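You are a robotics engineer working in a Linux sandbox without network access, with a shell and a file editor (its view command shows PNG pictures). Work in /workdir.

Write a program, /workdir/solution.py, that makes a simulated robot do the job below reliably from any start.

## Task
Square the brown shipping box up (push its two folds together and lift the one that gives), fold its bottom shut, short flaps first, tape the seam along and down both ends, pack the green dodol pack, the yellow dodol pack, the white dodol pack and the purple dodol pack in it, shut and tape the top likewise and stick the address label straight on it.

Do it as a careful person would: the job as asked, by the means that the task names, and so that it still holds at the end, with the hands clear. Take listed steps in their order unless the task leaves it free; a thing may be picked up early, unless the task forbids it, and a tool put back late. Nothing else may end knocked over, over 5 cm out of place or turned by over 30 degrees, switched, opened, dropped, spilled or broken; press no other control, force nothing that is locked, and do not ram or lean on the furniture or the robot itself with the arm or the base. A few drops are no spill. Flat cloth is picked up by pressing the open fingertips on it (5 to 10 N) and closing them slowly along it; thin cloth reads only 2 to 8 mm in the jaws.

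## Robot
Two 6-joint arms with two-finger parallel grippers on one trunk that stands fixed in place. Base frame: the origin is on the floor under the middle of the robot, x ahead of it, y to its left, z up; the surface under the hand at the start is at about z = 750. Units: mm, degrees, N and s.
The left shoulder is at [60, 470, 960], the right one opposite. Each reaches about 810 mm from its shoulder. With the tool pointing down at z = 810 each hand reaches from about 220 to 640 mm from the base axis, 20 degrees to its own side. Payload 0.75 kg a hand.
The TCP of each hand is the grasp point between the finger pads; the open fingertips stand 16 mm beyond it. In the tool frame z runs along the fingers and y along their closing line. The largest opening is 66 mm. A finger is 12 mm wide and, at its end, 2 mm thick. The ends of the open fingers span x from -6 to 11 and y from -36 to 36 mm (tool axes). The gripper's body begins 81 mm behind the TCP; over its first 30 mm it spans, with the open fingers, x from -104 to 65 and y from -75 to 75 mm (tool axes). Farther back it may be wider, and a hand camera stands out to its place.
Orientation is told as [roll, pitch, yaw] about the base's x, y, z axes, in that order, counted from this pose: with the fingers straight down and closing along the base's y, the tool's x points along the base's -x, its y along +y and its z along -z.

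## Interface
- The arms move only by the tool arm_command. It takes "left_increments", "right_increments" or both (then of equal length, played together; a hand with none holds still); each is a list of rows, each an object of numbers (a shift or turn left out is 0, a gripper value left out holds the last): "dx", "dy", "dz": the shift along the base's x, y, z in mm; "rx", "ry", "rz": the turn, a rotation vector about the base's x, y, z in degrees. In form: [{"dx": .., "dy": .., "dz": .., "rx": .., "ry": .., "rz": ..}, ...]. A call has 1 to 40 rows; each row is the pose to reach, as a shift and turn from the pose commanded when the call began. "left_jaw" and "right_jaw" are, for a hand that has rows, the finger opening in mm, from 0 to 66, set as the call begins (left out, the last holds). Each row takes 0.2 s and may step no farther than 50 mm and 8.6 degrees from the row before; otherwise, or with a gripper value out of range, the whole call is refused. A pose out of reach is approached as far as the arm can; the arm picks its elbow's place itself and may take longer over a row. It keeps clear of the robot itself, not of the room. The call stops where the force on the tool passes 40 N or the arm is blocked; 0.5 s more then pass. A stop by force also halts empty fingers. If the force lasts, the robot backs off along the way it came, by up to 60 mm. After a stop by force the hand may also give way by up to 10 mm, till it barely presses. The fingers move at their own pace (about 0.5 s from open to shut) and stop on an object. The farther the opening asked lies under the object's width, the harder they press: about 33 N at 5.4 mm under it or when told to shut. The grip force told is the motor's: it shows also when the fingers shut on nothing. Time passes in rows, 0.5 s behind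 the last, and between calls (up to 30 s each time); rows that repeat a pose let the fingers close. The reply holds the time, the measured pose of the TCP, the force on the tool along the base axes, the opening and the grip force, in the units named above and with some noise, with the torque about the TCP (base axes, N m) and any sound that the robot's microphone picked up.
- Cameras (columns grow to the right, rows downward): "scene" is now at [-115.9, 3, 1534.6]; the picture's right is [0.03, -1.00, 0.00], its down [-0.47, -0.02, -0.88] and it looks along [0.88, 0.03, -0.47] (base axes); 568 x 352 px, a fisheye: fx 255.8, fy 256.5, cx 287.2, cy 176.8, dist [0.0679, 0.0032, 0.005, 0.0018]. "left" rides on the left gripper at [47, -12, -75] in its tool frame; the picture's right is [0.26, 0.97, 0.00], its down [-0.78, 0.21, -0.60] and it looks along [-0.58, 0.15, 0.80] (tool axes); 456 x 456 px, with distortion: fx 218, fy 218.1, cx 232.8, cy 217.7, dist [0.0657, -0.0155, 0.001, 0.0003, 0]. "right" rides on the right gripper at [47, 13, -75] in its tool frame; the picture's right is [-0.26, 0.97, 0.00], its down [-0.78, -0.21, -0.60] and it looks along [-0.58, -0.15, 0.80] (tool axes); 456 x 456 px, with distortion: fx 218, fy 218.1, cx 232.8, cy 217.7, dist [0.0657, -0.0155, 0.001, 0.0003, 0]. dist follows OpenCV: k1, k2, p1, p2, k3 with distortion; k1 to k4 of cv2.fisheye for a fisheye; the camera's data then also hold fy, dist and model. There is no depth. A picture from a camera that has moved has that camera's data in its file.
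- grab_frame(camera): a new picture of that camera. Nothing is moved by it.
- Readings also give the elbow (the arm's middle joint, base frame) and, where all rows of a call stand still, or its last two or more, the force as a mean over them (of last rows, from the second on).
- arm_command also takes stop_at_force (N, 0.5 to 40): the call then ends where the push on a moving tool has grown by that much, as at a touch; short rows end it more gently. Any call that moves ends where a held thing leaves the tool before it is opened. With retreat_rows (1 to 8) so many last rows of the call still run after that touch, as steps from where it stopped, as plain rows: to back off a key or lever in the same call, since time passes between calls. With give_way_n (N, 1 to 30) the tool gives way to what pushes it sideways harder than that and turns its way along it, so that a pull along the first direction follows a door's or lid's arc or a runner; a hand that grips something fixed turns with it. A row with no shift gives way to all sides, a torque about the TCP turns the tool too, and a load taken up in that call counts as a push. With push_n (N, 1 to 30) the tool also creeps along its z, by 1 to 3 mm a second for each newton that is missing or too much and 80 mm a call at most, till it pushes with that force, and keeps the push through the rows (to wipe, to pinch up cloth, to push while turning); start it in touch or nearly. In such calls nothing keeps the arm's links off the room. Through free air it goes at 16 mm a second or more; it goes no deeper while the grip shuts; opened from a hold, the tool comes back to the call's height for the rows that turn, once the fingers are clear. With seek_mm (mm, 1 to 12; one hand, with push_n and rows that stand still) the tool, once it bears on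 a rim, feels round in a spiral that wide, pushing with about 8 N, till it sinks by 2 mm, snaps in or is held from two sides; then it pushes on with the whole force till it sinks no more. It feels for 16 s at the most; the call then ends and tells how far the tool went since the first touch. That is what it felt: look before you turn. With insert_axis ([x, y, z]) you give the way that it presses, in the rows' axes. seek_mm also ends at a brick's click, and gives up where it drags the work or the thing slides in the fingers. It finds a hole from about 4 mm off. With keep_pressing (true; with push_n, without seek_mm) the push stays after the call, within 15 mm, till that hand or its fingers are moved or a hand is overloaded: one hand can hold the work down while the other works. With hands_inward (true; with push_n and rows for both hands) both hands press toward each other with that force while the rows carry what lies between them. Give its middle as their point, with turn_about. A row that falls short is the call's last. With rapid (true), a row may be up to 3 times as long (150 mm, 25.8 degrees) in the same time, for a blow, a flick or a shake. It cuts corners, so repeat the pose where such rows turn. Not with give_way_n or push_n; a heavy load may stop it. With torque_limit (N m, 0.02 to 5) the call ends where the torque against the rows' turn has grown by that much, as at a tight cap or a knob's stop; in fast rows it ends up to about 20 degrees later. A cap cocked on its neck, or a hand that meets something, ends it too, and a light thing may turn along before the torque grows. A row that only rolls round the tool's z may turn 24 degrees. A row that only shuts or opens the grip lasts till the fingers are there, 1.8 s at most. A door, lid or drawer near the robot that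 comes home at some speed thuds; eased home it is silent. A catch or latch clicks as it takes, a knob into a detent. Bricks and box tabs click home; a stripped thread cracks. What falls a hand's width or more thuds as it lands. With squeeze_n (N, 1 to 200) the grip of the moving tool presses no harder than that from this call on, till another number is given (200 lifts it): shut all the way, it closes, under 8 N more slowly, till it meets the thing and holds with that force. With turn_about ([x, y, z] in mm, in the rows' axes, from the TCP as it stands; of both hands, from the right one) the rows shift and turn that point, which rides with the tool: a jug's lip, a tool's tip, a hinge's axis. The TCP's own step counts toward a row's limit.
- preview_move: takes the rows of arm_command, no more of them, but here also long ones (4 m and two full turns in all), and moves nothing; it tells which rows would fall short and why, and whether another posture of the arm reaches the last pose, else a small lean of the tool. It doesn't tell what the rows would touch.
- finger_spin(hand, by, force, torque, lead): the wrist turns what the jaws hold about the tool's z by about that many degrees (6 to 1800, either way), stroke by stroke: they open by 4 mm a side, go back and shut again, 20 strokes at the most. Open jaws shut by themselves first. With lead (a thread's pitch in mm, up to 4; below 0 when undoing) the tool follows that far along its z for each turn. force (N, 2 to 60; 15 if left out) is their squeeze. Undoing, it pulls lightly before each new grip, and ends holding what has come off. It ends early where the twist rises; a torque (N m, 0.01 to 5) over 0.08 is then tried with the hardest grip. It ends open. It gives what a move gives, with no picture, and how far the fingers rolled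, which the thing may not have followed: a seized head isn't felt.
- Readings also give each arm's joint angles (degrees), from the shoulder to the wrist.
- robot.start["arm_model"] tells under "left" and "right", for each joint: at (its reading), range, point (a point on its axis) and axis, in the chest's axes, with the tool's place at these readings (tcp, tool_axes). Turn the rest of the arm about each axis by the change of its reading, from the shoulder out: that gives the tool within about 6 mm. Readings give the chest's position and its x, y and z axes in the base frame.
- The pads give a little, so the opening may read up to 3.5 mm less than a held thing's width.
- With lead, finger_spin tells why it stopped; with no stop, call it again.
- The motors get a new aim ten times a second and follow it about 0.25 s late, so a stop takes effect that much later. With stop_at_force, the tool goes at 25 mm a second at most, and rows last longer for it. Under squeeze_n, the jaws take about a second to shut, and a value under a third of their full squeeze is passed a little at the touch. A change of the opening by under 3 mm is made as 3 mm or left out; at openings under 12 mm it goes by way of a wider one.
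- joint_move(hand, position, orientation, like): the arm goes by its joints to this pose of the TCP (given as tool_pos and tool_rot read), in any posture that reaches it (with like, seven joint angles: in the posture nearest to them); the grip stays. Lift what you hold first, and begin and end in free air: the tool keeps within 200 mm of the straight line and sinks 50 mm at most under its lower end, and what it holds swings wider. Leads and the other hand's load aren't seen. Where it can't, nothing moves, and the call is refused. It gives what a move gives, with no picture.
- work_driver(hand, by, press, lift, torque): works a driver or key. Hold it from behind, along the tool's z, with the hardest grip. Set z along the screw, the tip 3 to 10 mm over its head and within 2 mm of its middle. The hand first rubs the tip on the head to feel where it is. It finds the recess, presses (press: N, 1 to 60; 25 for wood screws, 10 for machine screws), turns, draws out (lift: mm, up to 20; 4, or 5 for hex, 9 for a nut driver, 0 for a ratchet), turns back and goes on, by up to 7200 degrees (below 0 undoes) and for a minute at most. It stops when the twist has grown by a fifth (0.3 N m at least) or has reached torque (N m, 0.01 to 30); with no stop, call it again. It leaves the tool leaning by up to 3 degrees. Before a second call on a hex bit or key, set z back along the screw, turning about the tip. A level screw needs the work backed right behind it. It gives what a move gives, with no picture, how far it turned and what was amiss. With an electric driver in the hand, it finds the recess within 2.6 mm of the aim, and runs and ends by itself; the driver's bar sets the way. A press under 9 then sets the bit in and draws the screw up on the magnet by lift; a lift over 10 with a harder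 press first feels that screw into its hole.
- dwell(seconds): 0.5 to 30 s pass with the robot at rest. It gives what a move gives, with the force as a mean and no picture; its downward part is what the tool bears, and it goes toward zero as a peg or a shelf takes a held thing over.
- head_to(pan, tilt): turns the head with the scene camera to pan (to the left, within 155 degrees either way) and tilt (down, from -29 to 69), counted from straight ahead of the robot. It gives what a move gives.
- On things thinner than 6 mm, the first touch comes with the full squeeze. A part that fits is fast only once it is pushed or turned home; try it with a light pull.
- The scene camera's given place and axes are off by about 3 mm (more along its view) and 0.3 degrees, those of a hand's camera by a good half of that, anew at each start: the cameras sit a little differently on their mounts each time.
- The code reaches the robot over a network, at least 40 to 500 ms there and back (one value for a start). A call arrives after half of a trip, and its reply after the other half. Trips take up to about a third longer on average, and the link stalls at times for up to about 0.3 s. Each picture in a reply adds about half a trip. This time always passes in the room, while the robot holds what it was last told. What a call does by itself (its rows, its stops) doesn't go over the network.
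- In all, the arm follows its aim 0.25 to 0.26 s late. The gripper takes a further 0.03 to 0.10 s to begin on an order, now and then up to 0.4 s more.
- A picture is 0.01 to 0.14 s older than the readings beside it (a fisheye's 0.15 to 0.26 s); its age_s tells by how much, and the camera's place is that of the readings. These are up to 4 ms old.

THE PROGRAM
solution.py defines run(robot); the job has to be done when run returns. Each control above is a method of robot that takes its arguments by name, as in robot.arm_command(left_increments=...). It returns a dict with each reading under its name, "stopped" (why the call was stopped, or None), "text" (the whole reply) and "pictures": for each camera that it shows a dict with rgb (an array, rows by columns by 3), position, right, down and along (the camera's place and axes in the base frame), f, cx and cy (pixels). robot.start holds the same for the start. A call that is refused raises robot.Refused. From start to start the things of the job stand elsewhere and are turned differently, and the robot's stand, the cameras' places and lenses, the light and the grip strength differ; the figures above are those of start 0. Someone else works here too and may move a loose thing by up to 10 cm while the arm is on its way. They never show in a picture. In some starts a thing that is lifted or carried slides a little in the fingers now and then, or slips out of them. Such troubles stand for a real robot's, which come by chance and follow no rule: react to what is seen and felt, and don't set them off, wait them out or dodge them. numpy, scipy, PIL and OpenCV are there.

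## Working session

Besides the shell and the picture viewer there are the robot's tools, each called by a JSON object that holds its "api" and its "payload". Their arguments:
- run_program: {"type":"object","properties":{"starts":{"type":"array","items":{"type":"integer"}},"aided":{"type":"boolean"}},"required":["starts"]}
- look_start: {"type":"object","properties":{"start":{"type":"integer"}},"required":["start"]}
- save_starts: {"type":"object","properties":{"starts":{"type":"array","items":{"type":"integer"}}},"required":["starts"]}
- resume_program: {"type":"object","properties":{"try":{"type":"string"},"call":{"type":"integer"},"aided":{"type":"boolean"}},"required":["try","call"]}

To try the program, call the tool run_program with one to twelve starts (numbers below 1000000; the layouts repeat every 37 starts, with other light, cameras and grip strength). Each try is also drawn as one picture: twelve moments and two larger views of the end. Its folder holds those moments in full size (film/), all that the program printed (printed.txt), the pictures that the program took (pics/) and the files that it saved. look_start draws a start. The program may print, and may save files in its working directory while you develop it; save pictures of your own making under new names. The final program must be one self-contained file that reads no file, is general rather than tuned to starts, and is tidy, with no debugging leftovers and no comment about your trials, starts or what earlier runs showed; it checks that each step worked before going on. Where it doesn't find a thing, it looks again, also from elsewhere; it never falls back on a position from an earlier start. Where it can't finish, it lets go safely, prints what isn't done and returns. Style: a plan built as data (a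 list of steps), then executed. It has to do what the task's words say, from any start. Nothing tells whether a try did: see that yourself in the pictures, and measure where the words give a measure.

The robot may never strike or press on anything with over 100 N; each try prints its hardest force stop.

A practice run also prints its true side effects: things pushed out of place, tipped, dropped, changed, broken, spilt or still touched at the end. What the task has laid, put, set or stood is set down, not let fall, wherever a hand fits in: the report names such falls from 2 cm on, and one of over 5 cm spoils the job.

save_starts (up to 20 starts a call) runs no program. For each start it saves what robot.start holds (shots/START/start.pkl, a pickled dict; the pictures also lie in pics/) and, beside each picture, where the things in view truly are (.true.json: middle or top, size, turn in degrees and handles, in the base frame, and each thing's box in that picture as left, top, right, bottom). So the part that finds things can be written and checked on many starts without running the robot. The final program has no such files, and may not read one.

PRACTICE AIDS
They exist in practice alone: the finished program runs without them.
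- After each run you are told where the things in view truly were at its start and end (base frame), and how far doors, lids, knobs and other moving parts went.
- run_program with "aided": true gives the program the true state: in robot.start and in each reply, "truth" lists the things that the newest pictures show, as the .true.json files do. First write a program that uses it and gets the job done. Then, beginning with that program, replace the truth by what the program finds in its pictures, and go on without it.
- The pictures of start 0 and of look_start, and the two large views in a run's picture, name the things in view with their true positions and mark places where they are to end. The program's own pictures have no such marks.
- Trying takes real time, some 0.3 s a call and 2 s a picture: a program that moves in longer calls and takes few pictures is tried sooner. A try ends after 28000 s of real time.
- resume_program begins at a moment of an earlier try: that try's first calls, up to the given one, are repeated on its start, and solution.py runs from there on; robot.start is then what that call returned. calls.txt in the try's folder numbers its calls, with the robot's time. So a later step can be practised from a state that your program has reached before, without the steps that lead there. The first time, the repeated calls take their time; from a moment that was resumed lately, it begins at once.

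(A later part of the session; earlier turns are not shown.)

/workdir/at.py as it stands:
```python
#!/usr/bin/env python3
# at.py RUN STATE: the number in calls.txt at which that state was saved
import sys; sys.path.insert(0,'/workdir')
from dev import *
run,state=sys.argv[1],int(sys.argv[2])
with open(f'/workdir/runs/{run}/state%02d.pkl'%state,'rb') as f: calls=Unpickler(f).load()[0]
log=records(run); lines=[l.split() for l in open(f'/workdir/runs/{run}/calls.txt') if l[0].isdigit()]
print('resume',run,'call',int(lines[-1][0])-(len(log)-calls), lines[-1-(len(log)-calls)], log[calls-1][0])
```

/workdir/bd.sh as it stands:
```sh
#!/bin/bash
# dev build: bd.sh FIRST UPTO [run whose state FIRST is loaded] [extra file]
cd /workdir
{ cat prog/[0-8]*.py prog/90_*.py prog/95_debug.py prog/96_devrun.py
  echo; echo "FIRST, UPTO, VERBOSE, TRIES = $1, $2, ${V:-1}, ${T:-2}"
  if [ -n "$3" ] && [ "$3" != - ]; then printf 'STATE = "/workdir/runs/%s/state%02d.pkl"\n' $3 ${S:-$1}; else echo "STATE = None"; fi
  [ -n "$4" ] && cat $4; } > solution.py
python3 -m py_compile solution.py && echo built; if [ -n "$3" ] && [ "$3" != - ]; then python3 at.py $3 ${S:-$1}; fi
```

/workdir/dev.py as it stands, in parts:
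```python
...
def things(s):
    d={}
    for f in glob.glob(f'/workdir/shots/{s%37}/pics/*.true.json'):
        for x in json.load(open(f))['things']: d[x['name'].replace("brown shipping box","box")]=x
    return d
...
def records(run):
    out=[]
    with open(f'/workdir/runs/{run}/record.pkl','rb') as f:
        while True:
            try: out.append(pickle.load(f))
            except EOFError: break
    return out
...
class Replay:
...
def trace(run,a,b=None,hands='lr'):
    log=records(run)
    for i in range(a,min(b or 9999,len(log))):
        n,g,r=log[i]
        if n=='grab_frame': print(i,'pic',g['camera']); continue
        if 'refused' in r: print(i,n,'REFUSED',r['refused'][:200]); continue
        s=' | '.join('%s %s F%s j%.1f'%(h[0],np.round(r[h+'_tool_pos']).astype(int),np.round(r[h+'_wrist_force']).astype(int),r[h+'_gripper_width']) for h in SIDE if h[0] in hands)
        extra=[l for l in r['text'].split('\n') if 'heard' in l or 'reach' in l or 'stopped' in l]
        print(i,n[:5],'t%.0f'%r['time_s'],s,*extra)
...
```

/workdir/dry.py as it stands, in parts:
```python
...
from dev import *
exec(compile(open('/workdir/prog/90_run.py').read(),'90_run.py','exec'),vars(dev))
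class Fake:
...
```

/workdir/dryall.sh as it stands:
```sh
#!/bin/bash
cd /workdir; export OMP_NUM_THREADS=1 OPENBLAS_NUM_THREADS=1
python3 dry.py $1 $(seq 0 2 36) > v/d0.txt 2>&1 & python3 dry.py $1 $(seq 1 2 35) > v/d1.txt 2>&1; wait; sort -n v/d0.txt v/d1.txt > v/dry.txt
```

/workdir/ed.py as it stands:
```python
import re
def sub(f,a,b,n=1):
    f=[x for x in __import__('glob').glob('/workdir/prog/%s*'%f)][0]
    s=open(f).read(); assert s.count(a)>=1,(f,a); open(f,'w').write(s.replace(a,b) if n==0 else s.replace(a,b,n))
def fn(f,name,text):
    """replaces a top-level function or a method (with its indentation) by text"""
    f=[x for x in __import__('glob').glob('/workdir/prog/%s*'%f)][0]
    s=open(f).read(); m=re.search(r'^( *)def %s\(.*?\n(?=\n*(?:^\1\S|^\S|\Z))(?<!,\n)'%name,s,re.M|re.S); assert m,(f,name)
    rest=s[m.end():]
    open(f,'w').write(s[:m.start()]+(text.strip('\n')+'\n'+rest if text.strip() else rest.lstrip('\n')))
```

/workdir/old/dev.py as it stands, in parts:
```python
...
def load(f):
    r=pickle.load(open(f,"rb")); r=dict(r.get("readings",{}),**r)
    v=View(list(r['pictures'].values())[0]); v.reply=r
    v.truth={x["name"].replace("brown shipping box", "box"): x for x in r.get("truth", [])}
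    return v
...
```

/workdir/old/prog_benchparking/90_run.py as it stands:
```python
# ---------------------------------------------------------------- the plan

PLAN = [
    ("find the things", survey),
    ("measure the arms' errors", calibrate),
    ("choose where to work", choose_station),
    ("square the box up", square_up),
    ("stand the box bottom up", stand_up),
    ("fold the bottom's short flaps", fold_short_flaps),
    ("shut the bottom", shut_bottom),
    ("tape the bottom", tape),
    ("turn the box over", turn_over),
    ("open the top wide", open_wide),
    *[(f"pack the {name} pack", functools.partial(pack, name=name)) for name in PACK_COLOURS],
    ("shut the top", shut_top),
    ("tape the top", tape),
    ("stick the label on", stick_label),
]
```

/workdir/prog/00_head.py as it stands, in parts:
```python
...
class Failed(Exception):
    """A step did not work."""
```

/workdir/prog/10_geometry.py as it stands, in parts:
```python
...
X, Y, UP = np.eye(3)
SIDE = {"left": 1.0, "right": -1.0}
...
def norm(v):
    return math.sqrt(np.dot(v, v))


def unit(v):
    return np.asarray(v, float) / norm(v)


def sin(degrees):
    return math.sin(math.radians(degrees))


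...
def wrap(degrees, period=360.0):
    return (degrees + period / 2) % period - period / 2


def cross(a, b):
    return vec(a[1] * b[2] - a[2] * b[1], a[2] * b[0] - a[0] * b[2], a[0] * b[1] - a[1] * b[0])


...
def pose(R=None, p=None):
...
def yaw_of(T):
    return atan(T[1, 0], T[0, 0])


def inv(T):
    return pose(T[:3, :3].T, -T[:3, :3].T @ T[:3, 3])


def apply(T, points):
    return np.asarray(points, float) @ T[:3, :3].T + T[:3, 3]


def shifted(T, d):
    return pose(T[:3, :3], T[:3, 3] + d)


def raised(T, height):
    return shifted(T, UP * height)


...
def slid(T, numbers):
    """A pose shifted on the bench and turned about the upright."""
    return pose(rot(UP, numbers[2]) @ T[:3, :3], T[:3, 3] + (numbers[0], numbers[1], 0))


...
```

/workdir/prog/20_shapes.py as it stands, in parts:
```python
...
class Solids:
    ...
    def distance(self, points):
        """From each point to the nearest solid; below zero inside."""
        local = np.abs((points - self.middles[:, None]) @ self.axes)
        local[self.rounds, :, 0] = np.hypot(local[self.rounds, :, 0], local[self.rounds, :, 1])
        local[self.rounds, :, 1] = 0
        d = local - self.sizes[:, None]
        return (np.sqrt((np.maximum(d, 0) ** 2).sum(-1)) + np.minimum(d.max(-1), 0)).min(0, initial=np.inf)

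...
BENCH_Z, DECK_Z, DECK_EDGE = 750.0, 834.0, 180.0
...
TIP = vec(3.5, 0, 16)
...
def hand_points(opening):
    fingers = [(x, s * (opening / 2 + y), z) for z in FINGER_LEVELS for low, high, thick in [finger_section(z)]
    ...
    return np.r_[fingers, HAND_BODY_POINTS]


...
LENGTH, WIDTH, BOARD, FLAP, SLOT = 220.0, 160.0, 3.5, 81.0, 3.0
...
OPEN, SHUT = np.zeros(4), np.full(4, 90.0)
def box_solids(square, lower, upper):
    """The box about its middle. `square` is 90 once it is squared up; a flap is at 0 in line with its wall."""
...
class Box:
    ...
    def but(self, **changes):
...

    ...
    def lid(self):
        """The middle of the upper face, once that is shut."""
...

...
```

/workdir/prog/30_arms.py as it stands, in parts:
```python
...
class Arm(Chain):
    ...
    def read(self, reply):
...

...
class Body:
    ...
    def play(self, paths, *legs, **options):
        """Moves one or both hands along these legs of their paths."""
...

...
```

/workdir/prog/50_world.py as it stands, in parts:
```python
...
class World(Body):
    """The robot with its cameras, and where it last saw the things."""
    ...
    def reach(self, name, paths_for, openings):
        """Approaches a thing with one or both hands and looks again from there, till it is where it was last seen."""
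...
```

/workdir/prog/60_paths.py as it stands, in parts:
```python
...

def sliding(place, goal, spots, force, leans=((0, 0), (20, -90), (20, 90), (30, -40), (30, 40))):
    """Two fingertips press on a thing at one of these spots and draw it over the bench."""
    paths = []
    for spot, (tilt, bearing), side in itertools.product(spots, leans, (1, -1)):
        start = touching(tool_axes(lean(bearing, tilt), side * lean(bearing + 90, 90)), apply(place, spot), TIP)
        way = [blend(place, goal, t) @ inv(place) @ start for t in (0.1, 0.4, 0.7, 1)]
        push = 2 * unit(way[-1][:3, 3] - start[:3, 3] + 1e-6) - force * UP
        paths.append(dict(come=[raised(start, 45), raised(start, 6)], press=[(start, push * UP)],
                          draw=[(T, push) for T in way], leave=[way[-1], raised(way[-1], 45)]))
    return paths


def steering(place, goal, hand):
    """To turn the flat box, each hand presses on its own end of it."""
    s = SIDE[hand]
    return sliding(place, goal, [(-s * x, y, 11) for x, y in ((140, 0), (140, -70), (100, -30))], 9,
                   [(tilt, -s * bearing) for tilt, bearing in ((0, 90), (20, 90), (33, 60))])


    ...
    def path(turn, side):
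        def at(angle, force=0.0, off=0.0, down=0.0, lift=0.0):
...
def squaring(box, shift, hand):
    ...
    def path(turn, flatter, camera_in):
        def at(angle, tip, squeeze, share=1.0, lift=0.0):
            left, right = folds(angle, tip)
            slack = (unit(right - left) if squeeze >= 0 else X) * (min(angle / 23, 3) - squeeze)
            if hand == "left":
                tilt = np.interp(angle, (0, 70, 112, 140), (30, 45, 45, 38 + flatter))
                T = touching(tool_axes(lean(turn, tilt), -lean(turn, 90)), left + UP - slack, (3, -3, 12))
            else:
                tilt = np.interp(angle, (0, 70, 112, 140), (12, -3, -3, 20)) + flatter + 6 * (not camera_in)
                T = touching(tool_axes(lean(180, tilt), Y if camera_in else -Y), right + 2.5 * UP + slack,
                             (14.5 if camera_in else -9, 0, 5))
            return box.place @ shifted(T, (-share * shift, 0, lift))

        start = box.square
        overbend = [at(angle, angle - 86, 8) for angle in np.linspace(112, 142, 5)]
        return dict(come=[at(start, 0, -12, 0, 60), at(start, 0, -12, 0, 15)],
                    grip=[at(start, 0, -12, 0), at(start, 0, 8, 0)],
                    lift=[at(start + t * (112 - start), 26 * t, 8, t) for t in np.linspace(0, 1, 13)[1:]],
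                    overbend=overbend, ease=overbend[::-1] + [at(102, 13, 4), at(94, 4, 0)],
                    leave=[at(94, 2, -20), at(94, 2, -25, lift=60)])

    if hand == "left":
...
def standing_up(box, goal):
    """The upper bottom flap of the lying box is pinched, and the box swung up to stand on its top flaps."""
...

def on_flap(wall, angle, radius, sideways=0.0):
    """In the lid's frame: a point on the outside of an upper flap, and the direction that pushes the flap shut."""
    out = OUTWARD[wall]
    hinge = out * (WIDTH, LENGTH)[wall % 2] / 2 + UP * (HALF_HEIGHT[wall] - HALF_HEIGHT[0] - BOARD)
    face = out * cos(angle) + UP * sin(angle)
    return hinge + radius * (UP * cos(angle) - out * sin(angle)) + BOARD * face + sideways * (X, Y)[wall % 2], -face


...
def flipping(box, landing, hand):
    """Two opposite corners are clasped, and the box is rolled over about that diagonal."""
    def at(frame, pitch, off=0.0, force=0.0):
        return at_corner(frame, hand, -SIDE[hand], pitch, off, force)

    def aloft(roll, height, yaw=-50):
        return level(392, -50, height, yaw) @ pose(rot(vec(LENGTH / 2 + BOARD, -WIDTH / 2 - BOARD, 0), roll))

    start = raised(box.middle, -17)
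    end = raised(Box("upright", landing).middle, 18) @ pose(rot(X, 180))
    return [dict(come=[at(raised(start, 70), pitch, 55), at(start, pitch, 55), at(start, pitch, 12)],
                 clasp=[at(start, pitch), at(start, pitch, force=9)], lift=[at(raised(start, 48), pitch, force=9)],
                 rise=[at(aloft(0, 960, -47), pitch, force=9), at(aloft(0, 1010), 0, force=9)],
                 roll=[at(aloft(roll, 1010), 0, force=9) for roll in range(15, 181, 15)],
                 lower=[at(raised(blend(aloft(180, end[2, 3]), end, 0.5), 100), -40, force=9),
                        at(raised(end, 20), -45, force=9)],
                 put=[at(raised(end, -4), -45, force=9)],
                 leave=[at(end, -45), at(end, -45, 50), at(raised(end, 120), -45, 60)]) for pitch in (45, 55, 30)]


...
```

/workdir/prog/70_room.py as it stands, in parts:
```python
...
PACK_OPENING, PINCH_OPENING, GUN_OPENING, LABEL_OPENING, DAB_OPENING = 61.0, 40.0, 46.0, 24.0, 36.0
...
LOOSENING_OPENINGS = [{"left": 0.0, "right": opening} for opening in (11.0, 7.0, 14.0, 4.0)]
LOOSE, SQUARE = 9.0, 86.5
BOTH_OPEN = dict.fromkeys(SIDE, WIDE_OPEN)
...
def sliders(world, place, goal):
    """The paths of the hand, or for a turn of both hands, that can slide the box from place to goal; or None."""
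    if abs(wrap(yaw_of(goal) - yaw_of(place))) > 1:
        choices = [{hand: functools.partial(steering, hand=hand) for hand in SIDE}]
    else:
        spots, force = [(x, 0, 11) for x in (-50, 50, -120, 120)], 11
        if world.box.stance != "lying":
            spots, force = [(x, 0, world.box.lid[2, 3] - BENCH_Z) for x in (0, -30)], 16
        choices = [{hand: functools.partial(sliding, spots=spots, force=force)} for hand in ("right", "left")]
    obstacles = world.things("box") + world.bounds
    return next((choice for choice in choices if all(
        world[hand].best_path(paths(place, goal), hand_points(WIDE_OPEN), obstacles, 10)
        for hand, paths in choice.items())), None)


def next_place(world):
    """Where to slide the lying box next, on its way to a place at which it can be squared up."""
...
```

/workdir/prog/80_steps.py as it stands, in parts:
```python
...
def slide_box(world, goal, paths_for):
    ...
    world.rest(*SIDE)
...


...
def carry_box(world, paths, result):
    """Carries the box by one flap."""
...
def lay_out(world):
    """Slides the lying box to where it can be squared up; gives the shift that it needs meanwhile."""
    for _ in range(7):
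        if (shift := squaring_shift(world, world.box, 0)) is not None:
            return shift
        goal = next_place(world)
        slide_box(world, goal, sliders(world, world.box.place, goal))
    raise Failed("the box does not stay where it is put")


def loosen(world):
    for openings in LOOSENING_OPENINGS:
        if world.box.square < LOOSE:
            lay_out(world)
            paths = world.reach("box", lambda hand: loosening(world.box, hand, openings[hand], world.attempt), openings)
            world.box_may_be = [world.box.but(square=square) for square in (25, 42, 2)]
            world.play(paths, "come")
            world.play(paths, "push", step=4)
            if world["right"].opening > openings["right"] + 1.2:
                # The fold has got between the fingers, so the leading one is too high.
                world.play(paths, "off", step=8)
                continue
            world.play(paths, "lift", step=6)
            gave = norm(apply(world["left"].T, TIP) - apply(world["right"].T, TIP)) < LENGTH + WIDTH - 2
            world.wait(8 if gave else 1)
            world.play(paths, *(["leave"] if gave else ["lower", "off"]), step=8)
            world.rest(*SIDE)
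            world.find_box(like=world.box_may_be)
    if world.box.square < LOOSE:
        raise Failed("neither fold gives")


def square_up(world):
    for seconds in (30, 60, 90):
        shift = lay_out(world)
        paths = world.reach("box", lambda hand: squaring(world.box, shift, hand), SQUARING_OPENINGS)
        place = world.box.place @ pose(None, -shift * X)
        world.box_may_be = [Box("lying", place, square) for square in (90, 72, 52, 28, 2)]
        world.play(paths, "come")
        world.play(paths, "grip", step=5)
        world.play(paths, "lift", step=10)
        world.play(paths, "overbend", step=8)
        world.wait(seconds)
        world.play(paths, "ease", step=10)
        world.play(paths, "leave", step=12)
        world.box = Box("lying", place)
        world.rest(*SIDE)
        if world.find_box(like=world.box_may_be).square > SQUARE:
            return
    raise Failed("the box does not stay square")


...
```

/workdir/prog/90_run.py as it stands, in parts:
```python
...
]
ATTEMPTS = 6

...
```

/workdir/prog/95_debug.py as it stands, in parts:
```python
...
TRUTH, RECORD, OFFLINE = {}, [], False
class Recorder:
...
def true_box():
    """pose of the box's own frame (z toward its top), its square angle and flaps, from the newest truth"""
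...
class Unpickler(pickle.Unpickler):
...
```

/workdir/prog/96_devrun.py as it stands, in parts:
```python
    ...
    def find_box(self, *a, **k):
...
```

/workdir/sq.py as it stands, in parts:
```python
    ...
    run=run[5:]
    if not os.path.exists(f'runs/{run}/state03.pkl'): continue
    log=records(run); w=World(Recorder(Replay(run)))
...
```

```bash
cd /workdir && cat runs/100_start29/printed.txt | cut -c1-300; cat > t11.py <<'E'
from dev import *
exec(compile(open('/workdir/prog/90_run.py').read(),'90_run.py','exec'))
for run in sys.argv[1:]:
    log=records(run); TRUTH.clear()
    with open(f'runs/{run}/state03.pkl','rb') as f: a=Unpickler(f).load()[0]
    with open(f'runs/{run}/state04.pkl','rb') as f: b=Unpickler(f).load()[0]
    out=[]
    for i,(n,g,r) in enumerate(log[:b+12]):
        TRUTH.update({x["name"].replace("brown shipping box","box"):dict(x,call=i) for x in r.get("truth",[])})
        if i>=a and 'truth' in r and true_box():
            s='%.0f'%true_box()[1]
            if not out or out[-1][1]!=s: out.append((i,s,r.get('time_s',0)))
    print(run,*['%d(t%.0f):%s'%(i,t,s) for i,s,t in out])
E
python3 t11.py 100_start29 091_start21 085_start13 085_start19 100_start33 100_start30| cut -c1-900
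```

```text
FAILED 3@188 the box does not stay square square_up 
    box l 456 -122 -93 sq 81 [0 0 0 0]
3@209 ; [y-2 T2 b-1,1][y-46 T2 b1,3]6@311 rrrrrrrrrrrrrrrrrS; [y-2 T1 b-3,2][y-10 T-1 b-1,2]13@507 rrrrrrrrrrrrrrrrrrSrS; 15@549 ; 
100_start29 115(t340):2 134(t387):52 135(t396):53 136(t400):18 148(t439):115 149(t443):135 151(t478):91 152(t481):81 162(t517):84 163(t520):115 164(t523):135 167(t590):90 168(t592):81 178(t628):84 179(t631):115 180(t634):135 184(t732):89 185(t734):81 201(t780):83 202(t783):115 203(t787):135 205(t823):90
091_start21 113(t309):2 134(t359):51 135(t368):53 136(t372):18 151(t417):113 152(t420):135 154(t456):90 155(t458):82 165(t497):86 166(t500):109 167(t503):135 170(t569):115 178(t582):93 189(t618):96 190(t621):111 191(t625):135 193(t660):90 194(t662):85 204(t701):89 205(t704):115 206(t707):135 209(t773):90 210(t776):85 220(t813):88 221(t816):107 222(t820):135 226(t916):100 227(t919):93 238(t955):91 239(t960):90
085_start13 103(t366):2 111(t389):49 112(t398):50 113(t402):17 124(t445):19 125(t451):115 126(t455):135 128(t491):86 129(t494):80 141(t539):83 142(t543):116 143(t547):135 146(t614):93 158(t654):91 159(t660):90
085_start19 114(t350):2 131(t396):52 132(t404):54 133(t408):19 145(t448):113 146(t451):135 148(t487):87 149(t490):82 161(t530):85 162(t533):106 163(t536):135 166(t602):98 167(t605):91 180(t648):90 181(t650):89
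100_start33 115(t328):2 156(t461):51 157(t470):53 158(t474):18 169(t508):17 170(t514):115 171(t518):135 173(t553):90 184(t589):91 185(t590):90
100_start30 118(t345):2 135(t392):52 136(t401):53 137(t405):18 148(t443):20 149(t450):115 150(t454):135 152(t490):90 153(t492):86
```

```bash
cd /workdir && sed -i 's/log\[:b+12\]/log[:b+45]/' t11.py && python3 t11.py 100_start29 100_start30 100_start31 100_start32 100_start34 100_start35 091_start20 091_start25 091_start26 091_start27 091_start28 | sed 's/^\([^ ]*\) .*:135 /\1 /' | cut -c1-300
```

```text
100_start29 205(t823):90 233(t929):89
100_start30 152(t490):90 153(t492):86 180(t576):88
100_start31 169(t506):92 182(t545):91 183(t550):90 199(t613):89
100_start32 165(t505):89 177(t546):90 179(t552):89 193(t589):90 195(t620):89
100_start34 167(t496):91 180(t538):90 194(t577):89
100_start35 154(t465):90 168(t510):89
091_start20 165(t490):91 177(t528):90 178(t534):89 191(t566):90 193(t596):89
091_start25 198(t600):91 210(t641):92 211(t642):91 212(t648):90 214(t651):89 225(t683):90 226(t709):89
091_start26 154(t538):90 168(t588):89 181(t625):90 182(t651):89
091_start27 150(t477):90 178(t555):89
091_start28 177(t518):92 178(t520):90 190(t561):89 204(t595):90
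```

```bash
cd /workdir && cat > t12.py <<'E'
from dev import *
def show(run,*calls):
    log=records(run); w=World(Recorder(Replay(run)))
    with open(f'runs/{run}/state03.pkl','rb') as f: _,state,_=Unpickler(f).load()
    vars(w).update(state); TRUTH.clear()
    for i,(n,a,r) in enumerate(log[:max(calls)+1]):
        TRUTH.update({x["name"].replace("brown shipping box","box"):dict(x,call=i) for x in r.get("truth",[])})
        if i in calls:
            for x in w.arms.values(): x.read(r)
            T,sq,fl=true_box(); S=box_solids(sq,OPEN,OPEN).at(T)
            c=S.middles[:4]; low=c[np.argmin(c[:,2])]; xa=T[:3,0]*np.sign(-T[1,0]); xa[2]=0; xa=unit(xa); F=pose(np.column_stack([xa,cross(UP,xa),UP]),(low[0],low[1],750))
            s=''
            for h in SIDE:
                P=apply(w[h].T,hand_points(w[h].opening)); d=S.distance(P); k=d.argmin()
                s+=' %s tip %s dir %s near %.0f at tool %s F%.0f'%(h[0],apply(inv(F)@w[h].T,TIP).round(),(F[:3,:3].T@w[h].T[:3,2]*10).round(),d[k],hand_points(w[h].opening)[k].round(),norm(np.array(r[h+'_wrist_force'])))
            print(run[:3]+run[9:],i,'sq %.0f tip %.0f'%(sq,np.degrees(np.arcsin(abs(T[2,0])))),s)
show('100_start29',151,152,167,168,184,185,205,206)
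show('100_start30',152,153)
show('085_start19',148,149,166,167)
show('100_start31',169,170)
E
python3 t12.py
```

```text
10029 151 sq 91 tip 4  l tip [-115.    1.   16.] dir [ 7. -2. -7.] near 2 at tool [-7. -5.  8.] F5 r tip [127.   4. 163.] dir [  1.   0. -10.] near -0 at tool [ 11. -35.  16.] F13
10029 152 sq 81 tip 0  l tip [-134.   -2.   70.] dir [ 7. -2. -7.] near 28 at tool [-4. -2. 16.] F16 r tip [148.   4. 218.] dir [  1.   0. -10.] near 52 at tool [ 11. -35.  16.] F5
10029 167 sq 90 tip 3  l tip [-114.   -2.   13.] dir [ 7.  0. -7.] near 2 at tool [-4. -2. 16.] F5 r tip [127.   2. 162.] dir [  1.   0. -10.] near 0 at tool [ 11. -35.  16.] F12
10029 168 sq 81 tip 0  l tip [-134.   -3.   69.] dir [ 7.  0. -7.] near 30 at tool [11. -2. 16.] F12 r tip [149.   2. 216.] dir [  1.   0. -10.] near 51 at tool [ 11. -35.  16.] F6
10029 184 sq 89 tip 3  l tip [-114.   -1.   10.] dir [ 7.  0. -7.] near 2 at tool [11. -2. 16.] F8 r tip [128.   2. 162.] dir [  1.   0. -10.] near -0 at tool [ 11. -35.  16.] F13
10029 185 sq 81 tip 0  l tip [-133.   -2.   69.] dir [ 7.  0. -7.] near 29 at tool [11. -2. 16.] F15 r tip [150.   1. 217.] dir [  1.   0. -10.] near 53 at tool [11. 35. 16.] F5
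10029 205 sq 90 tip 0  l tip [-118.   -1.   13.] dir [ 7. -0. -7.] near 3 at tool [11. -2. 16.] F4 r tip [123.  -1. 158.] dir [  1.  -0. -10.] near 1 at tool [ 11. -35.  16.] F12
10029 206 sq 90 tip 0  l tip [-138.   -2.   67.] dir [ 7. -0. -7.] near 24 at tool [-4. -2. 16.] F15 r tip [145.  -1. 216.] dir [  1.   0. -10.] near 56 at tool [ 11. -35.  16.] F5
10030 152 sq 90 tip 0  l tip [-117.    2.   14.] dir [ 7. -1. -7.] near 1 at tool [-4. -2. 16.] F5 r tip [119.  12. 161.] dir [  1.   0. -10.] near -1 at tool [ 11. -33.  16.] F17
10030 153 sq 86 tip 0  l tip [-139.    1.   70.] dir [ 7. -2. -7.] near 27 at tool [-4. -2. 16.] F10 r tip [143.  11. 215.] dir [  1.   0. -10.] near 50 at tool [11. 35. 16.] F6
08519 148 sq 87 tip 0  l tip [-114.    3.   11.] dir [ 7.  0. -7.] near -1 at tool [11. -2. 16.] F4 r tip [126.   8. 163.] dir [  1.   0. -10.] near -1 at tool [ 11. -35.  16.] F13
08519 149 sq 82 tip 0  l tip [-134.    1.   69.] dir [ 7.  0. -7.] near 28 at tool [11. -2. 16.] F11 r tip [149.  10. 219.] dir [  1.   0. -10.] near 54 at tool [ 11. -35.  16.] F6
08519 166 sq 98 tip 0  l tip [-143.    1.   14.] dir [ 7.  0. -7.] near 22 at tool [ 15. -75. -75.] F4 r tip [ 93.   6. 165.] dir [  0.   0. -10.] near -1 at tool [ 11. -33.  16.] F17
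08519 167 sq 91 tip 0  l tip [-165.    1.   69.] dir [ 7.  0. -7.] near 49 at tool [11. -2. 16.] F13 r tip [118.   6. 219.] dir [  1.   0. -10.] near 51 at tool [ 11. -35.  16.] F5
10031 169 sq 92 tip 0  l tip [-118.    4.    8.] dir [ 7.  2. -7.] near 1 at tool [11. -2. 16.] F13 r tip [121.   7. 156.] dir [  1.  -0. -10.] near 2 at tool [ 13. -38.   8.] F10
10031 170 sq 92 tip 0  l tip [-140.    9.   69.] dir [ 7.  2. -7.] near 21 at tool [11. -2. 16.] F20 r tip [142.   8. 215.] dir [  1.   0. -10.] near 56 at tool [ 11. -35.  16.] F7
```

```bash
cd /workdir && cat > e4.py <<'E'
from ed import *
sub('60','''        overbend = [at(angle, angle - 86, 8) for angle in np.linspace(112, 142, 5)]
''','''        overbend = [at(angle, angle - 86, 8) for angle in np.linspace(112, 138, 5)]
''')
sub('60','''                    overbend=overbend, ease=overbend[::-1] + [at(102, 13, 4), at(94, 4, 0)],
                    leave=[at(94, 2, -20), at(94, 2, -25, lift=60)])
''','''                    overbend=overbend, ease=overbend[-2::-1] + [at(104, 13, 4), at(98, 3, 0)],
                    leave=[at(98, 2, -20, lift=20 * (hand == "right")), at(98, 2, -25, lift=60)])
''')
sub('80','''        world.play(paths, "overbend", step=8)
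''','''        # A stop by force here means that the creases are at their end.
        with contextlib.suppress(Failed):
            world.play(paths, "overbend", step=8)
''')
E
python3 e4.py
python3 - <<'E'
from dev import *
trace('102_start38',124,136); print(); trace('102_start38',146,150); print(); trace('102_start40',292,306)
E
```

```text
124 arm_c t352 l [443  53 811] F[-9  9  3] j0.0 | r [ 357 -529 1172] F[ 5 -2  2] j11.0
125 arm_c t358 l [444  52 811] F[-6  5  3] j0.0 | r [ 362 -368  821] F[3 0 4] j11.0
126 pic left
127 pic right
128 pic scene
129 arm_c t361 l [444  53 772] F[-6  5  4] j0.0 | r [ 361 -367  781] F[ 4 -1  4] j11.0
130 arm_c t363 l [438  37 759] F[ 7 -5  0] j0.0 | r [ 360 -360  770] F[ 0 -1  4] j10.8 stopped in row 10 (right hand): the force on the tool passed its limit at 49 N (the readings are from after the stop); the commanded pose is now the measured one
131 joint t364 l [439  37 759] F[-11  11   5] j0.0 | r [ 360 -360  770] F[-1  0  0] j10.6
132 joint t365 l [439  37 759] F[-11   8   4] j0.0 | r [ 360 -360  770] F[ 0 -3 11] j10.6
133 pic scene
134 pic left
135 pic right

146 arm_c t407 l [445  43 776] F[ 3 -2  4] j0.0 | r [ 359 -372  782] F[ 1 -2  5] j11.0
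147 arm_c t410 l [437  30 761] F[ 6 -5  0] j0.0 | r [ 358 -367  770] F[ 0 -4  6] j10.6 stopped in row 9 (right hand): the force on the tool passed its limit at 45 N (the readings are from after the stop); the commanded pose is now the measured one
148 joint t410 l [439  29 761] F[-12  10   4] j0.0 | r [ 358 -367  770] F[ 1 -3  4] j10.6
149 joint t411 l [439  28 761] F[-8  7  3] j0.0 | r [ 358 -367  770] F[-4 -7 17] j10.8

292 arm_c t930 l [ 374   59 1015] F[ 4 17  3] j65.9 | r [ 392 -172 1015] F[ -2 -19  -6] j65.9
293 arm_c t932 l [ 372   57 1011] F[ 3 18  4] j65.9 | r [ 391 -174 1014] F[ -1 -20  -7] j66.1
294 arm_c t936 l [358  24 842] F[-8 24  4] j65.9 | r [ 386 -203  848] F[  4 -14   4] j65.9
295 arm_c t938 l [362  19 834] F[0 0 1] j65.9 | r [ 388 -208  833] F[ 0 -2 -1] j65.9 stopped in row 5 (left hand): the force on the tool passed its limit at 40 N (the readings are from after the stop); the commanded pose is now the measured one
296 joint t939 l [363  18 835] F[0 3 3] j65.9 | r [ 388 -209  833] F[ 2 -3  1] j65.9
297 joint t940 l [363  20 833] F[-3  5  3] j65.5 | r [ 388 -208  833] F[2 0 4] j65.7
298 pic scene
299 pic left
300 pic right
301 joint t942 l [363  19 833] F[-2  2  4] j65.5 | r [ 387 -208  832] F[-1  0  4] j65.7
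302 joint t943 l [363  20 832] F[-4  5  3] j65.5 | r [ 387 -208  831] F[ 3 -1  4] j65.7
303 arm_c t952 l [ 413  462 1152] F[ 1  0 -7] j65.5 | r [ 386 -209  829] F[-1  0  3] j65.7
304 arm_c t954 l [ 360  531 1174] F[ 0  0 -6] j65.5 | r [ 385 -209  829] F[-1 -1  3] j65.7
305 arm_c t961 l [ 360  532 1177] F[ 1  0 -3] j65.5 | r [ 371 -528 1177] F[ 1  0 -6] j65.7
```

```bash
cd /workdir && cat > fs.py <<'E'
"""fs.py RUNS: forces at the ends of the loosening push and through the flip"""
from dev import *
def at(run,k):
    f=f'runs/{run}/state%02d.pkl'%k
    return Unpickler(open(f,'rb')).load()[0] if os.path.exists(f) else None
F=lambda r,h:norm(np.array(r[h+'_wrist_force']))
for run in sorted(sum((glob.glob('runs/'+a+'*') for a in sys.argv[1:]),[])):
    run=run[5:]; log=records(run); out=[]
    a,b=at(run,3),at(run,4)
    for i in range(a or 0,(b or len(log)) if a else 0):
        n,g,r=log[i]; p=log[i-1][2]
        if n=='arm_command' and r['left_gripper_width']<2 and r['right_gripper_width']<17 and r['right_tool_pos'][2]<775 and p.get('right_tool_pos',[0]*3)[2]>774:
            out.append('%d:%.0f/%.0f%s'%(i,F(r,'left'),F(r,'right'),'!'*bool(r['stopped'])))
    a,b=at(run,7),at(run,8); out.append('|')
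    if a and b: out+=['%.0f/%.0f%s'%(F(r,'left'),F(r,'right'),'!'*bool(r['stopped'])) for n,g,r in log[a:b] if n=='arm_command'][-7:-1]
    print(run[:3]+run[9:],*out)
E
python3 fs.py 091 100 102
```

```text
09120 147:28/26 | 21/19 26/21 14/18 15/18 25/15 32/30
09121 133:27/25 |
09124 141:28/35 | 22/20 21/21 15/20 19/19 26/15 27/27
09125 163:34/23 | 21/19 27/22 13/16 16/16 25/15 23/29
09126 136:27/26 | 22/19 26/21 14/19 16/18 25/15 26/27
09127 132:37/25 | 20/22 26/22 14/17 17/19 27/16 28/29
09128 133:1/6! 156:30/25 | 20/21 28/24 16/18 19/21 26/16 31/33
10029 133:32/27 | 21/20 24/21 18/19 19/20 29/17 37/34
10030 134:27/23 | 20/19 23/24 14/17 17/19 26/16 30/28
10031 131:5/6! 150:34/28 |
10032 141:28/26 | 20/21 27/23 16/20 17/19 28/18 31/35
10033 131:8/9 155:23/32 |
10034 143:27/23 | 22/19 25/20 14/17 19/21 28/16 24/25
10035 133:29/26 | 19/20 26/24 18/22 19/20 27/17 36/31
10237 126:30/23 |
10238 130:9/5! 147:8/8! 165:32/35 | 19/18 20/17 18/18 20/21 24/14 34/37
10239 154:34/22 | 19/18 21/18 18/20 17/20 25/15 33/34
10240 149:30/25 | 17/20 19/22 26/15 1/2! 7/3 6/3
10241 170:26/31 | 22/19 25/21 17/22 21/22 26/17 31/30
10242 | 23/20 25/19 16/19 20/20 26/15 32/35
```

```bash
cd /workdir && cat > fs2.py <<'E'
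from dev import *
F=lambda r,h:np.array(r[h+'_wrist_force']).round().astype(int)
for run in sorted(sum((glob.glob('runs/'+a+'*') for a in sys.argv[1:]),[])):
    run=run[5:]
    if not os.path.exists(f'runs/{run}/state03.pkl'): continue
    log=records(run); w=World(Recorder(Replay(run)))
    with open(f'runs/{run}/state03.pkl','rb') as f: a,state,_=Unpickler(f).load()
    vars(w).update(state); out=[]
    for i in range(a,min(a+130,len(log)-3)):
        n,g,r=log[i]; p=log[i-1][2]
        if n=='arm_command' and r['left_gripper_width']<2 and r['right_gripper_width']<17 and r['right_tool_pos'][2]<775 and p.get('right_tool_pos',[0]*3)[2]>774:
            for x in w.arms.values(): x.read(r)
            low=[apply(w[h].T,hand_points(w[h].opening))[:,2].min()-750 for h in SIDE]
            nxt=log[i+1][2]; gave=''
            if not r['stopped']: gave='gave' if log[i+2][0]=='dwell' and log[i+2][1]['seconds']>5 else 'no'
            out.append('%d low %.1f/%.1f j%.1f(%.0f) F%s %s'%(i,*low,r['right_gripper_width'],p['right_gripper_width'],F(r,'right'),'STOP' if r['stopped'] else gave))
    print(run[:3]+run[9:],*out,sep=' | ')
E
python3 fs2.py 085 091 100 102
```

```text
08512 | 119 low -0.4/-0.0 j9.6(12) F[ -3 -26  11] gave
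08513 | 110 low -1.3/5.0 j13.7(12) F[ 23 -14  -6] gave
08515 | 120 low 1.5/0.5 j13.8(12) F[  0 -14   8] gave | 164 low 1.1/1.5 j10.3(12) F[  4 -22   8] gave
08516 | 120 low 1.6/1.6 j9.4(12) F[ -9 -29  17] gave
08517 | 117 low 0.4/1.1 j9.6(12) F[ -9 -29  15] gave
08518 | 135 low -0.7/2.5 j10.1(12) F[ -6 -22  11] gave | 158 low 1.6/0.7 j13.5(16) F[  4 -25   8] gave | 181 low 2.2/1.0 j7.3(10) F[ 10 -22   6] gave
08519 | 130 low -1.9/-0.6 j10.2(12) F[ 19 -19   3] gave
09120 | 147 low -0.9/0.7 j8.5(11) F[ -8 -23   9] gave
09121 | 133 low -0.3/-0.3 j9.0(11) F[  2 -24   7] gave
09124 | 141 low 0.5/0.4 j8.6(11) F[-13 -24  21] gave
09125 | 163 low -0.5/0.1 j9.6(12) F[  0 -22   9] gave
09126 | 136 low -1.7/-0.2 j8.7(11) F[ -2 -24   9] gave
09127 | 132 low 0.8/0.2 j9.5(11) F[ -5 -22  10] gave
09128 | 133 low -1.6/1.4 j10.7(11) F[ 2 -2  5] STOP | 156 low -2.4/1.8 j9.0(11) F[ -2 -24   6] gave
10029 | 133 low 0.2/0.2 j8.7(11) F[ -5 -24  10] gave
10030 | 134 low 0.5/1.5 j7.0(11) F[ 13 -19  -3] gave
10031 | 131 low 1.7/0.7 j10.8(11) F[-2  2  5] STOP | 150 low 1.9/1.4 j6.8(9) F[-15 -21  11] gave
10032 | 141 low -0.7/0.4 j8.4(11) F[ -6 -24   9] gave
10033 | 131 low 3.7/-0.4 j10.5(11) F[-6 -5  4] gave | 155 low -0.5/-0.2 j6.1(8) F[-13 -23  17] gave
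10034 | 143 low -0.8/-0.1 j7.8(11) F[  6 -22   6] gave
10035 | 133 low -1.1/1.1 j9.2(11) F[  3 -23  10] gave
10237 | 126 low -0.8/0.1 j8.5(11) F[  4 -21   6] gave
10238 | 130 low -1.1/0.9 j10.8(11) F[ 0 -1  4] STOP | 147 low 0.5/1.0 j10.6(11) F[ 0 -4  6] STOP | 165 low -1.5/1.1 j9.5(11) F[-16 -25  18] gave
10239 | 154 low -1.0/1.0 j8.7(11) F[  1 -22   5] gave
10240 | 149 low 0.9/-0.2 j8.9(11) F[ -6 -23   7] gave
10241 | 170 low -0.3/0.5 j8.9(12) F[ -3 -28  13] gave
10242
```

```bash
cd /workdir && cat > e5.py <<'E'
from ed import *
sub('60','''                 put=[at(raised(end, -4), -45, force=9)],
''','''                 put=[at(raised(end, 4), -45, force=8), at(raised(end, -1), -45, force=3)],
''')
sub('60','''def sliding(place, goal, spots, force, leans=((0, 0), (20, -90), (20, 90), (30, -40), (30, 40))):
    """Two fingertips press on a thing at one of these spots and draw it over the bench."""
''','''def sliding(place, goal, spots, force, rise=0.0, leans=((0, 0), (20, -90), (20, 90), (30, -40), (30, 40))):
    """Two fingertips press on a thing at one of these spots and draw it over the bench.

    Till it is pressed, the thing may stand higher by `rise`.
    """
''')
sub('60','''        paths.append(dict(come=[raised(start, 45), raised(start, 6)], press=[(start, push * UP)],
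                          draw=[(T, push) for T in way], leave=[way[-1], raised(way[-1], 45)]))
''','''        paths.append(dict(come=[raised(start, 45 + rise), raised(start, 6)], press=[(start, push * UP)],
                          draw=[(T, push) for T in way], leave=[way[-1], raised(way[-1], 45 + rise)]))
''')
sub('60','def steering(place, goal, hand):','def steering(place, goal, hand, rise):')
sub('60','''((140, 0), (140, -70), (100, -30))], 9,
''','''((140, 0), (140, -70), (100, -30))], 9, rise,
''')
sub('60','''def on_flap(wall, angle, radius, sideways=0.0):''','''def dragging(box, goal):
    """A lying box that stands too wide open to be pressed on is pinched by the same flap, and drawn over the bench."""
    move = goal @ inv(box.place)
    return [dict(come=path["come"], grasp=[T], lift=[raised(T, 4)], carry=[raised(move @ T, 4)], put=[move @ T],
                 leave=[move @ path["come"][0]]) for path in standing_up(box, goal) for T in path["grasp"]]


def on_flap(wall, angle, radius, sideways=0.0):''')
sub('70','''    if abs(wrap(yaw_of(goal) - yaw_of(place))) > 1:
        choices = [{hand: functools.partial(steering, hand=hand) for hand in SIDE}]
    else:
        spots, force = [(x, 0, 11) for x in (-50, 50, -120, 120)], 11
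        if world.box.stance != "lying":
            spots, force = [(x, 0, world.box.lid[2, 3] - BENCH_Z) for x in (0, -30)], 16
        choices = [{hand: functools.partial(sliding, spots=spots, force=force)} for hand in ("right", "left")]
''','''    spots, force, rise = [(x, 0, 11) for x in (-50, 50, -120, 120)], 11, WIDTH * sin(min(world.box.square, AGAPE) - 2)
    if world.box.stance != "lying":
        spots, force, rise = [(x, 0, world.box.lid[2, 3] - BENCH_Z) for x in (0, -30)], 16, 0.0
    choices = [{hand: functools.partial(sliding, spots=spots, force=force, rise=rise)} for hand in ("right", "left")]
    if abs(wrap(yaw_of(goal) - yaw_of(place))) > 1:
        choices = [{hand: functools.partial(steering, hand=hand, rise=rise) for hand in SIDE}]
''')
sub('70','LOOSE, SQUARE = 9.0, 86.5','LOOSE, AGAPE, SQUARE = 9.0, 40.0, 86.5')
sub('80','''    """Slides the lying box to where it can be squared up; gives the shift that it needs meanwhile."""''','''    """Brings the lying box to where it can be squared up; gives the shift that it needs meanwhile."""''')
sub('80','''        goal = next_place(world)
        slide_box(world, goal, sliders(world, world.box.place, goal))
''','''        goal = next_place(world)
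        if world.box.square < AGAPE:
            slide_box(world, goal, sliders(world, world.box.place, goal))
        else:
            paths = world.reach("box", lambda _: dragging(world.box, goal), {"right": PINCH_OPENING})
            carry_box(world, paths, world.box.but(place=goal))
''')
sub('80','''    for seconds in (30, 60, 90):
        shift = lay_out(world)
''','''    for seconds in (30, 60, 90):
        if world.box.square > SQUARE:
            return
        shift = lay_out(world)
''')
sub('80','''        if world.find_box(like=world.box_may_be).square > SQUARE:
            return
    raise Failed("the box does not stay square")
''','''        world.find_box(like=world.box_may_be)
    if world.box.square <= SQUARE:
        raise Failed("the box does not stay square")
''')
sub('90','ATTEMPTS = 6','ATTEMPTS = 8')
E
python3 e5.py; cat > exp/drag.py <<'E'
def after(world):
    for goal in (shifted(world.box.place, (-20, -60, 0)), slid(world.box.place, (0, 0, 8))):
        paths = world.reach("box", lambda _: dragging(world.box, goal), {"right": PINCH_OPENING})
        print("goal", goal[:2, 3], yaw_of(goal))
        carry_box(world, paths, world.box.but(place=goal))
E
./bd.sh 3 4 100_start29 exp/drag.py
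```

```text
built
resume 100_start29 call 114 ['114', '330.2', 's', 'arm_command'] arm_command
```

{"api": "resume_program", "payload": {"try": "100_start29", "call": 114, "aided": true}}

```text
start 29: the program ran to its end; ended at 535 s after 64 calls; force stops 0; side effects: order soursop is still touched; order ginger is still touched; order coconut is still touched; order yam is still touched; picture: runs/103_start29/film.png
truly, at the start (base frame, mm): brown shipping box middle [490.0, -48.0, 752.0], turned -90.0 degrees; green dodol pack middle [380.0, 242.0, 768.0], turned -3.0 degrees; brown shipping box inside top [448.0, -48.0, 833.0], turned -90.0 degrees; yellow dodol pack middle [352.0, 141.0, 768.0], turned 110.0 degrees; white dodol pack middle [515.0, 196.0, 768.0], turned 37.0 degrees; purple dodol pack middle [565.0, 101.0, 768.0], turned -180.0 degrees; address label middle [613.0, 207.0, 825.0], turned -90.0 degrees; brown shipping box front bottom flap middle [401.0, -48.0, 752.0], turned to 0.0 degrees (shut 90.0, open 0.0); brown shipping box left bottom flap middle [405.0, -17.0, 758.0], turned to 0.0 degrees (shut 90.0, open 0.0); brown shipping box back bottom flap middle [401.0, -207.0, 761.0], turned to 0.0 degrees (shut 90.0, open 0.0); brown shipping box left wall middle [490.0, -17.0, 758.0], turned to 2.0 degrees (shut 90.0, open 0.0); brown shipping box back wall middle [490.0, -207.0, 761.0], turned to 178.0 degrees (shut 90.0, open 0.0); brown shipping box left top flap middle [575.0, -17.0, 758.0], turned to 0.0 degrees (shut 90.0, open 0.0); brown shipping box front top flap middle [579.0, -48.0, 752.0], turned to 0.0 degrees (shut 90.0, open 0.0); brown shipping box back top flap middle [579.0, -207.0,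 761.0], turned to 0.0 degrees (shut 90.0, open 0.0); label feeder middle [651.0, 208.0, 787.0], turned -90.0 degrees
truly, at the end (base frame, mm): brown shipping box middle [455.0, -99.0, 752.0], turned -83.0 degrees; green dodol pack middle [57.0, 78.0, 851.0], turned -91.0 degrees; yellow dodol pack middle [-41.0, 81.0, 851.0], turned 90.0 degrees; white dodol pack middle [58.0, 211.0, 851.0], turned -91.0 degrees; purple dodol pack middle [-38.0, 215.0, 851.0], turned 90.0 degrees; address label middle [613.0, 207.0, 825.0], turned -90.0 degrees; brown shipping box back bottom flap middle [368.0, -118.0, 915.0], turned to 0.1 degrees (shut 90.0, open 0.0); brown shipping box right bottom flap middle [384.0, -225.0, 833.0], turned to -0.0 degrees (shut 90.0, open 0.0); brown shipping box left bottom flap middle [358.0, -2.0, 834.0], turned to 0.0 degrees (shut 90.0, open 0.0); brown shipping box back wall middle [456.0, -108.0, 915.0], turned to 93.2 degrees (shut 90.0, open 0.0); brown shipping box front bottom flap middle [367.0, -110.0, 752.0], turned to 0.1 degrees (shut 90.0, open 0.0); brown shipping box right wall middle [469.0, -215.0, 833.0], turned to 86.8 degrees (shut 90.0, open 0.0); brown shipping box left wall middle [443.0, 7.0, 834.0], turned to 86.8 degrees (shut 90.0, open 0.0); brown shipping box back top flap middle [544.0, -98.0, 915.0], turned to 0.0 degrees (shut 90.0, open 0.0); brown shipping box right top flap middle [553.0, -205.0, 833.0], turned to -0.0 degrees (shut 90.0, open 0.0); brown shipping box left top flap middle [527.0, 17.0, 834.0], turned to 0.0 degrees (shut 90.0, open 0.0)
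truly, parts that move: brown shipping box front bottom flap turns from 90 (shut) to 0 (open) degrees: 0 at the start, 0 to 0.1 on the way, 0.1 at the end; brown shipping box left bottom flap turns from 90 (shut) to 0 (open) degrees: 0 at the start, 0 to 0 on the way, 0 at the end; brown shipping box back bottom flap turns from 90 (shut) to 0 (open) degrees: 0 at the start, 0 to 1.2 on the way, 0.1 at the end; brown shipping box left wall turns from 90 (shut) to 0 (open) degrees: 2 at the start, 2 to 135 on the way, 86.8 at the end; brown shipping box back wall turns from 90 (shut) to 0 (open) degrees: 178 at the start, 45 to 178 on the way, 93.2 at the end; brown shipping box left top flap turns from 90 (shut) to 0 (open) degrees: 0 at the start, 0 to 0 on the way, 0 at the end; brown shipping box front top flap turns from 90 (shut) to 0 (open) degrees: 0 at the start, 0 to 0 on the way, 0 at the end; brown shipping box back top flap turns from 90 (shut) to 0 (open) degrees: 0 at the start, 0 to 0 on the way, 0 at the end
    slide ['right'] to 450 -100 -90
    3 box l 492 -126 -90 sq 2 [0 0 0 0] TRUE sq 2 [0 0 0 0] err -1.7 1.8 -0.2 yaw 0.4 tilt 0
    8 box l 456 -97 -89 sq 2 [0 0 0 0]
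    17 box l 456 -97 -89 sq 2 [0 0 0 0] TRUE sq 2 [0 0 0 0] err -1.3 1.3 -0.2 yaw 0.2 tilt 0
    25 box l 455 -95 -90 sq 19 [0 0 0 0]
    31 box l 457 -96 -89 sq 18 [0 0 0 0] TRUE sq 18 [0 0 0 0] err -1.8 1.6 -0.6 yaw 0.4 tilt 0
    41 box l 456 -100 -91 sq 90 [0 0 0 0]
3 square the box up call 41 t 494 
    46 box l 457 -100 -90 sq 90 [0 0 0 0] TRUE sq 90 [0 0 0 0] err -1.8 0.4 -0.1 yaw 0.3 tilt 0
goal [ 436.5 -159.7] -90.63525797909654
    54 box l 434 -153 -91 sq 87 [0 0 0 0] TRUE sq 87 [0 0 0 0] err -2.1 -0.4 -0.1 yaw 0.3 tilt 0
    56 box l 435 -154 -91 sq 87 [0 0 0 0] TRUE sq 87 [0 0 0 0] err -1.9 0.8 -0.1 yaw 0.1 tilt 0
goal [456.5 -99.7] -82.63525797909654
    64 box l 457 -101 -83 sq 87 [0 0 0 0] TRUE sq 87 [0 0 0 0] err -2.6 1.6 -0.1 yaw -0.0 tilt 0
```

```bash
cd /workdir; awk 'length>120 {print FILENAME": "FNR": "length}' prog/[0-8]*.py prog/90*.py; ./dryall.sh; grep -c . v/dry.txt; grep -E "FAIL|Error|Trace" v/dry.txt; V=0 T=8 ./bd.sh 0 16
```

```text
37
built
```

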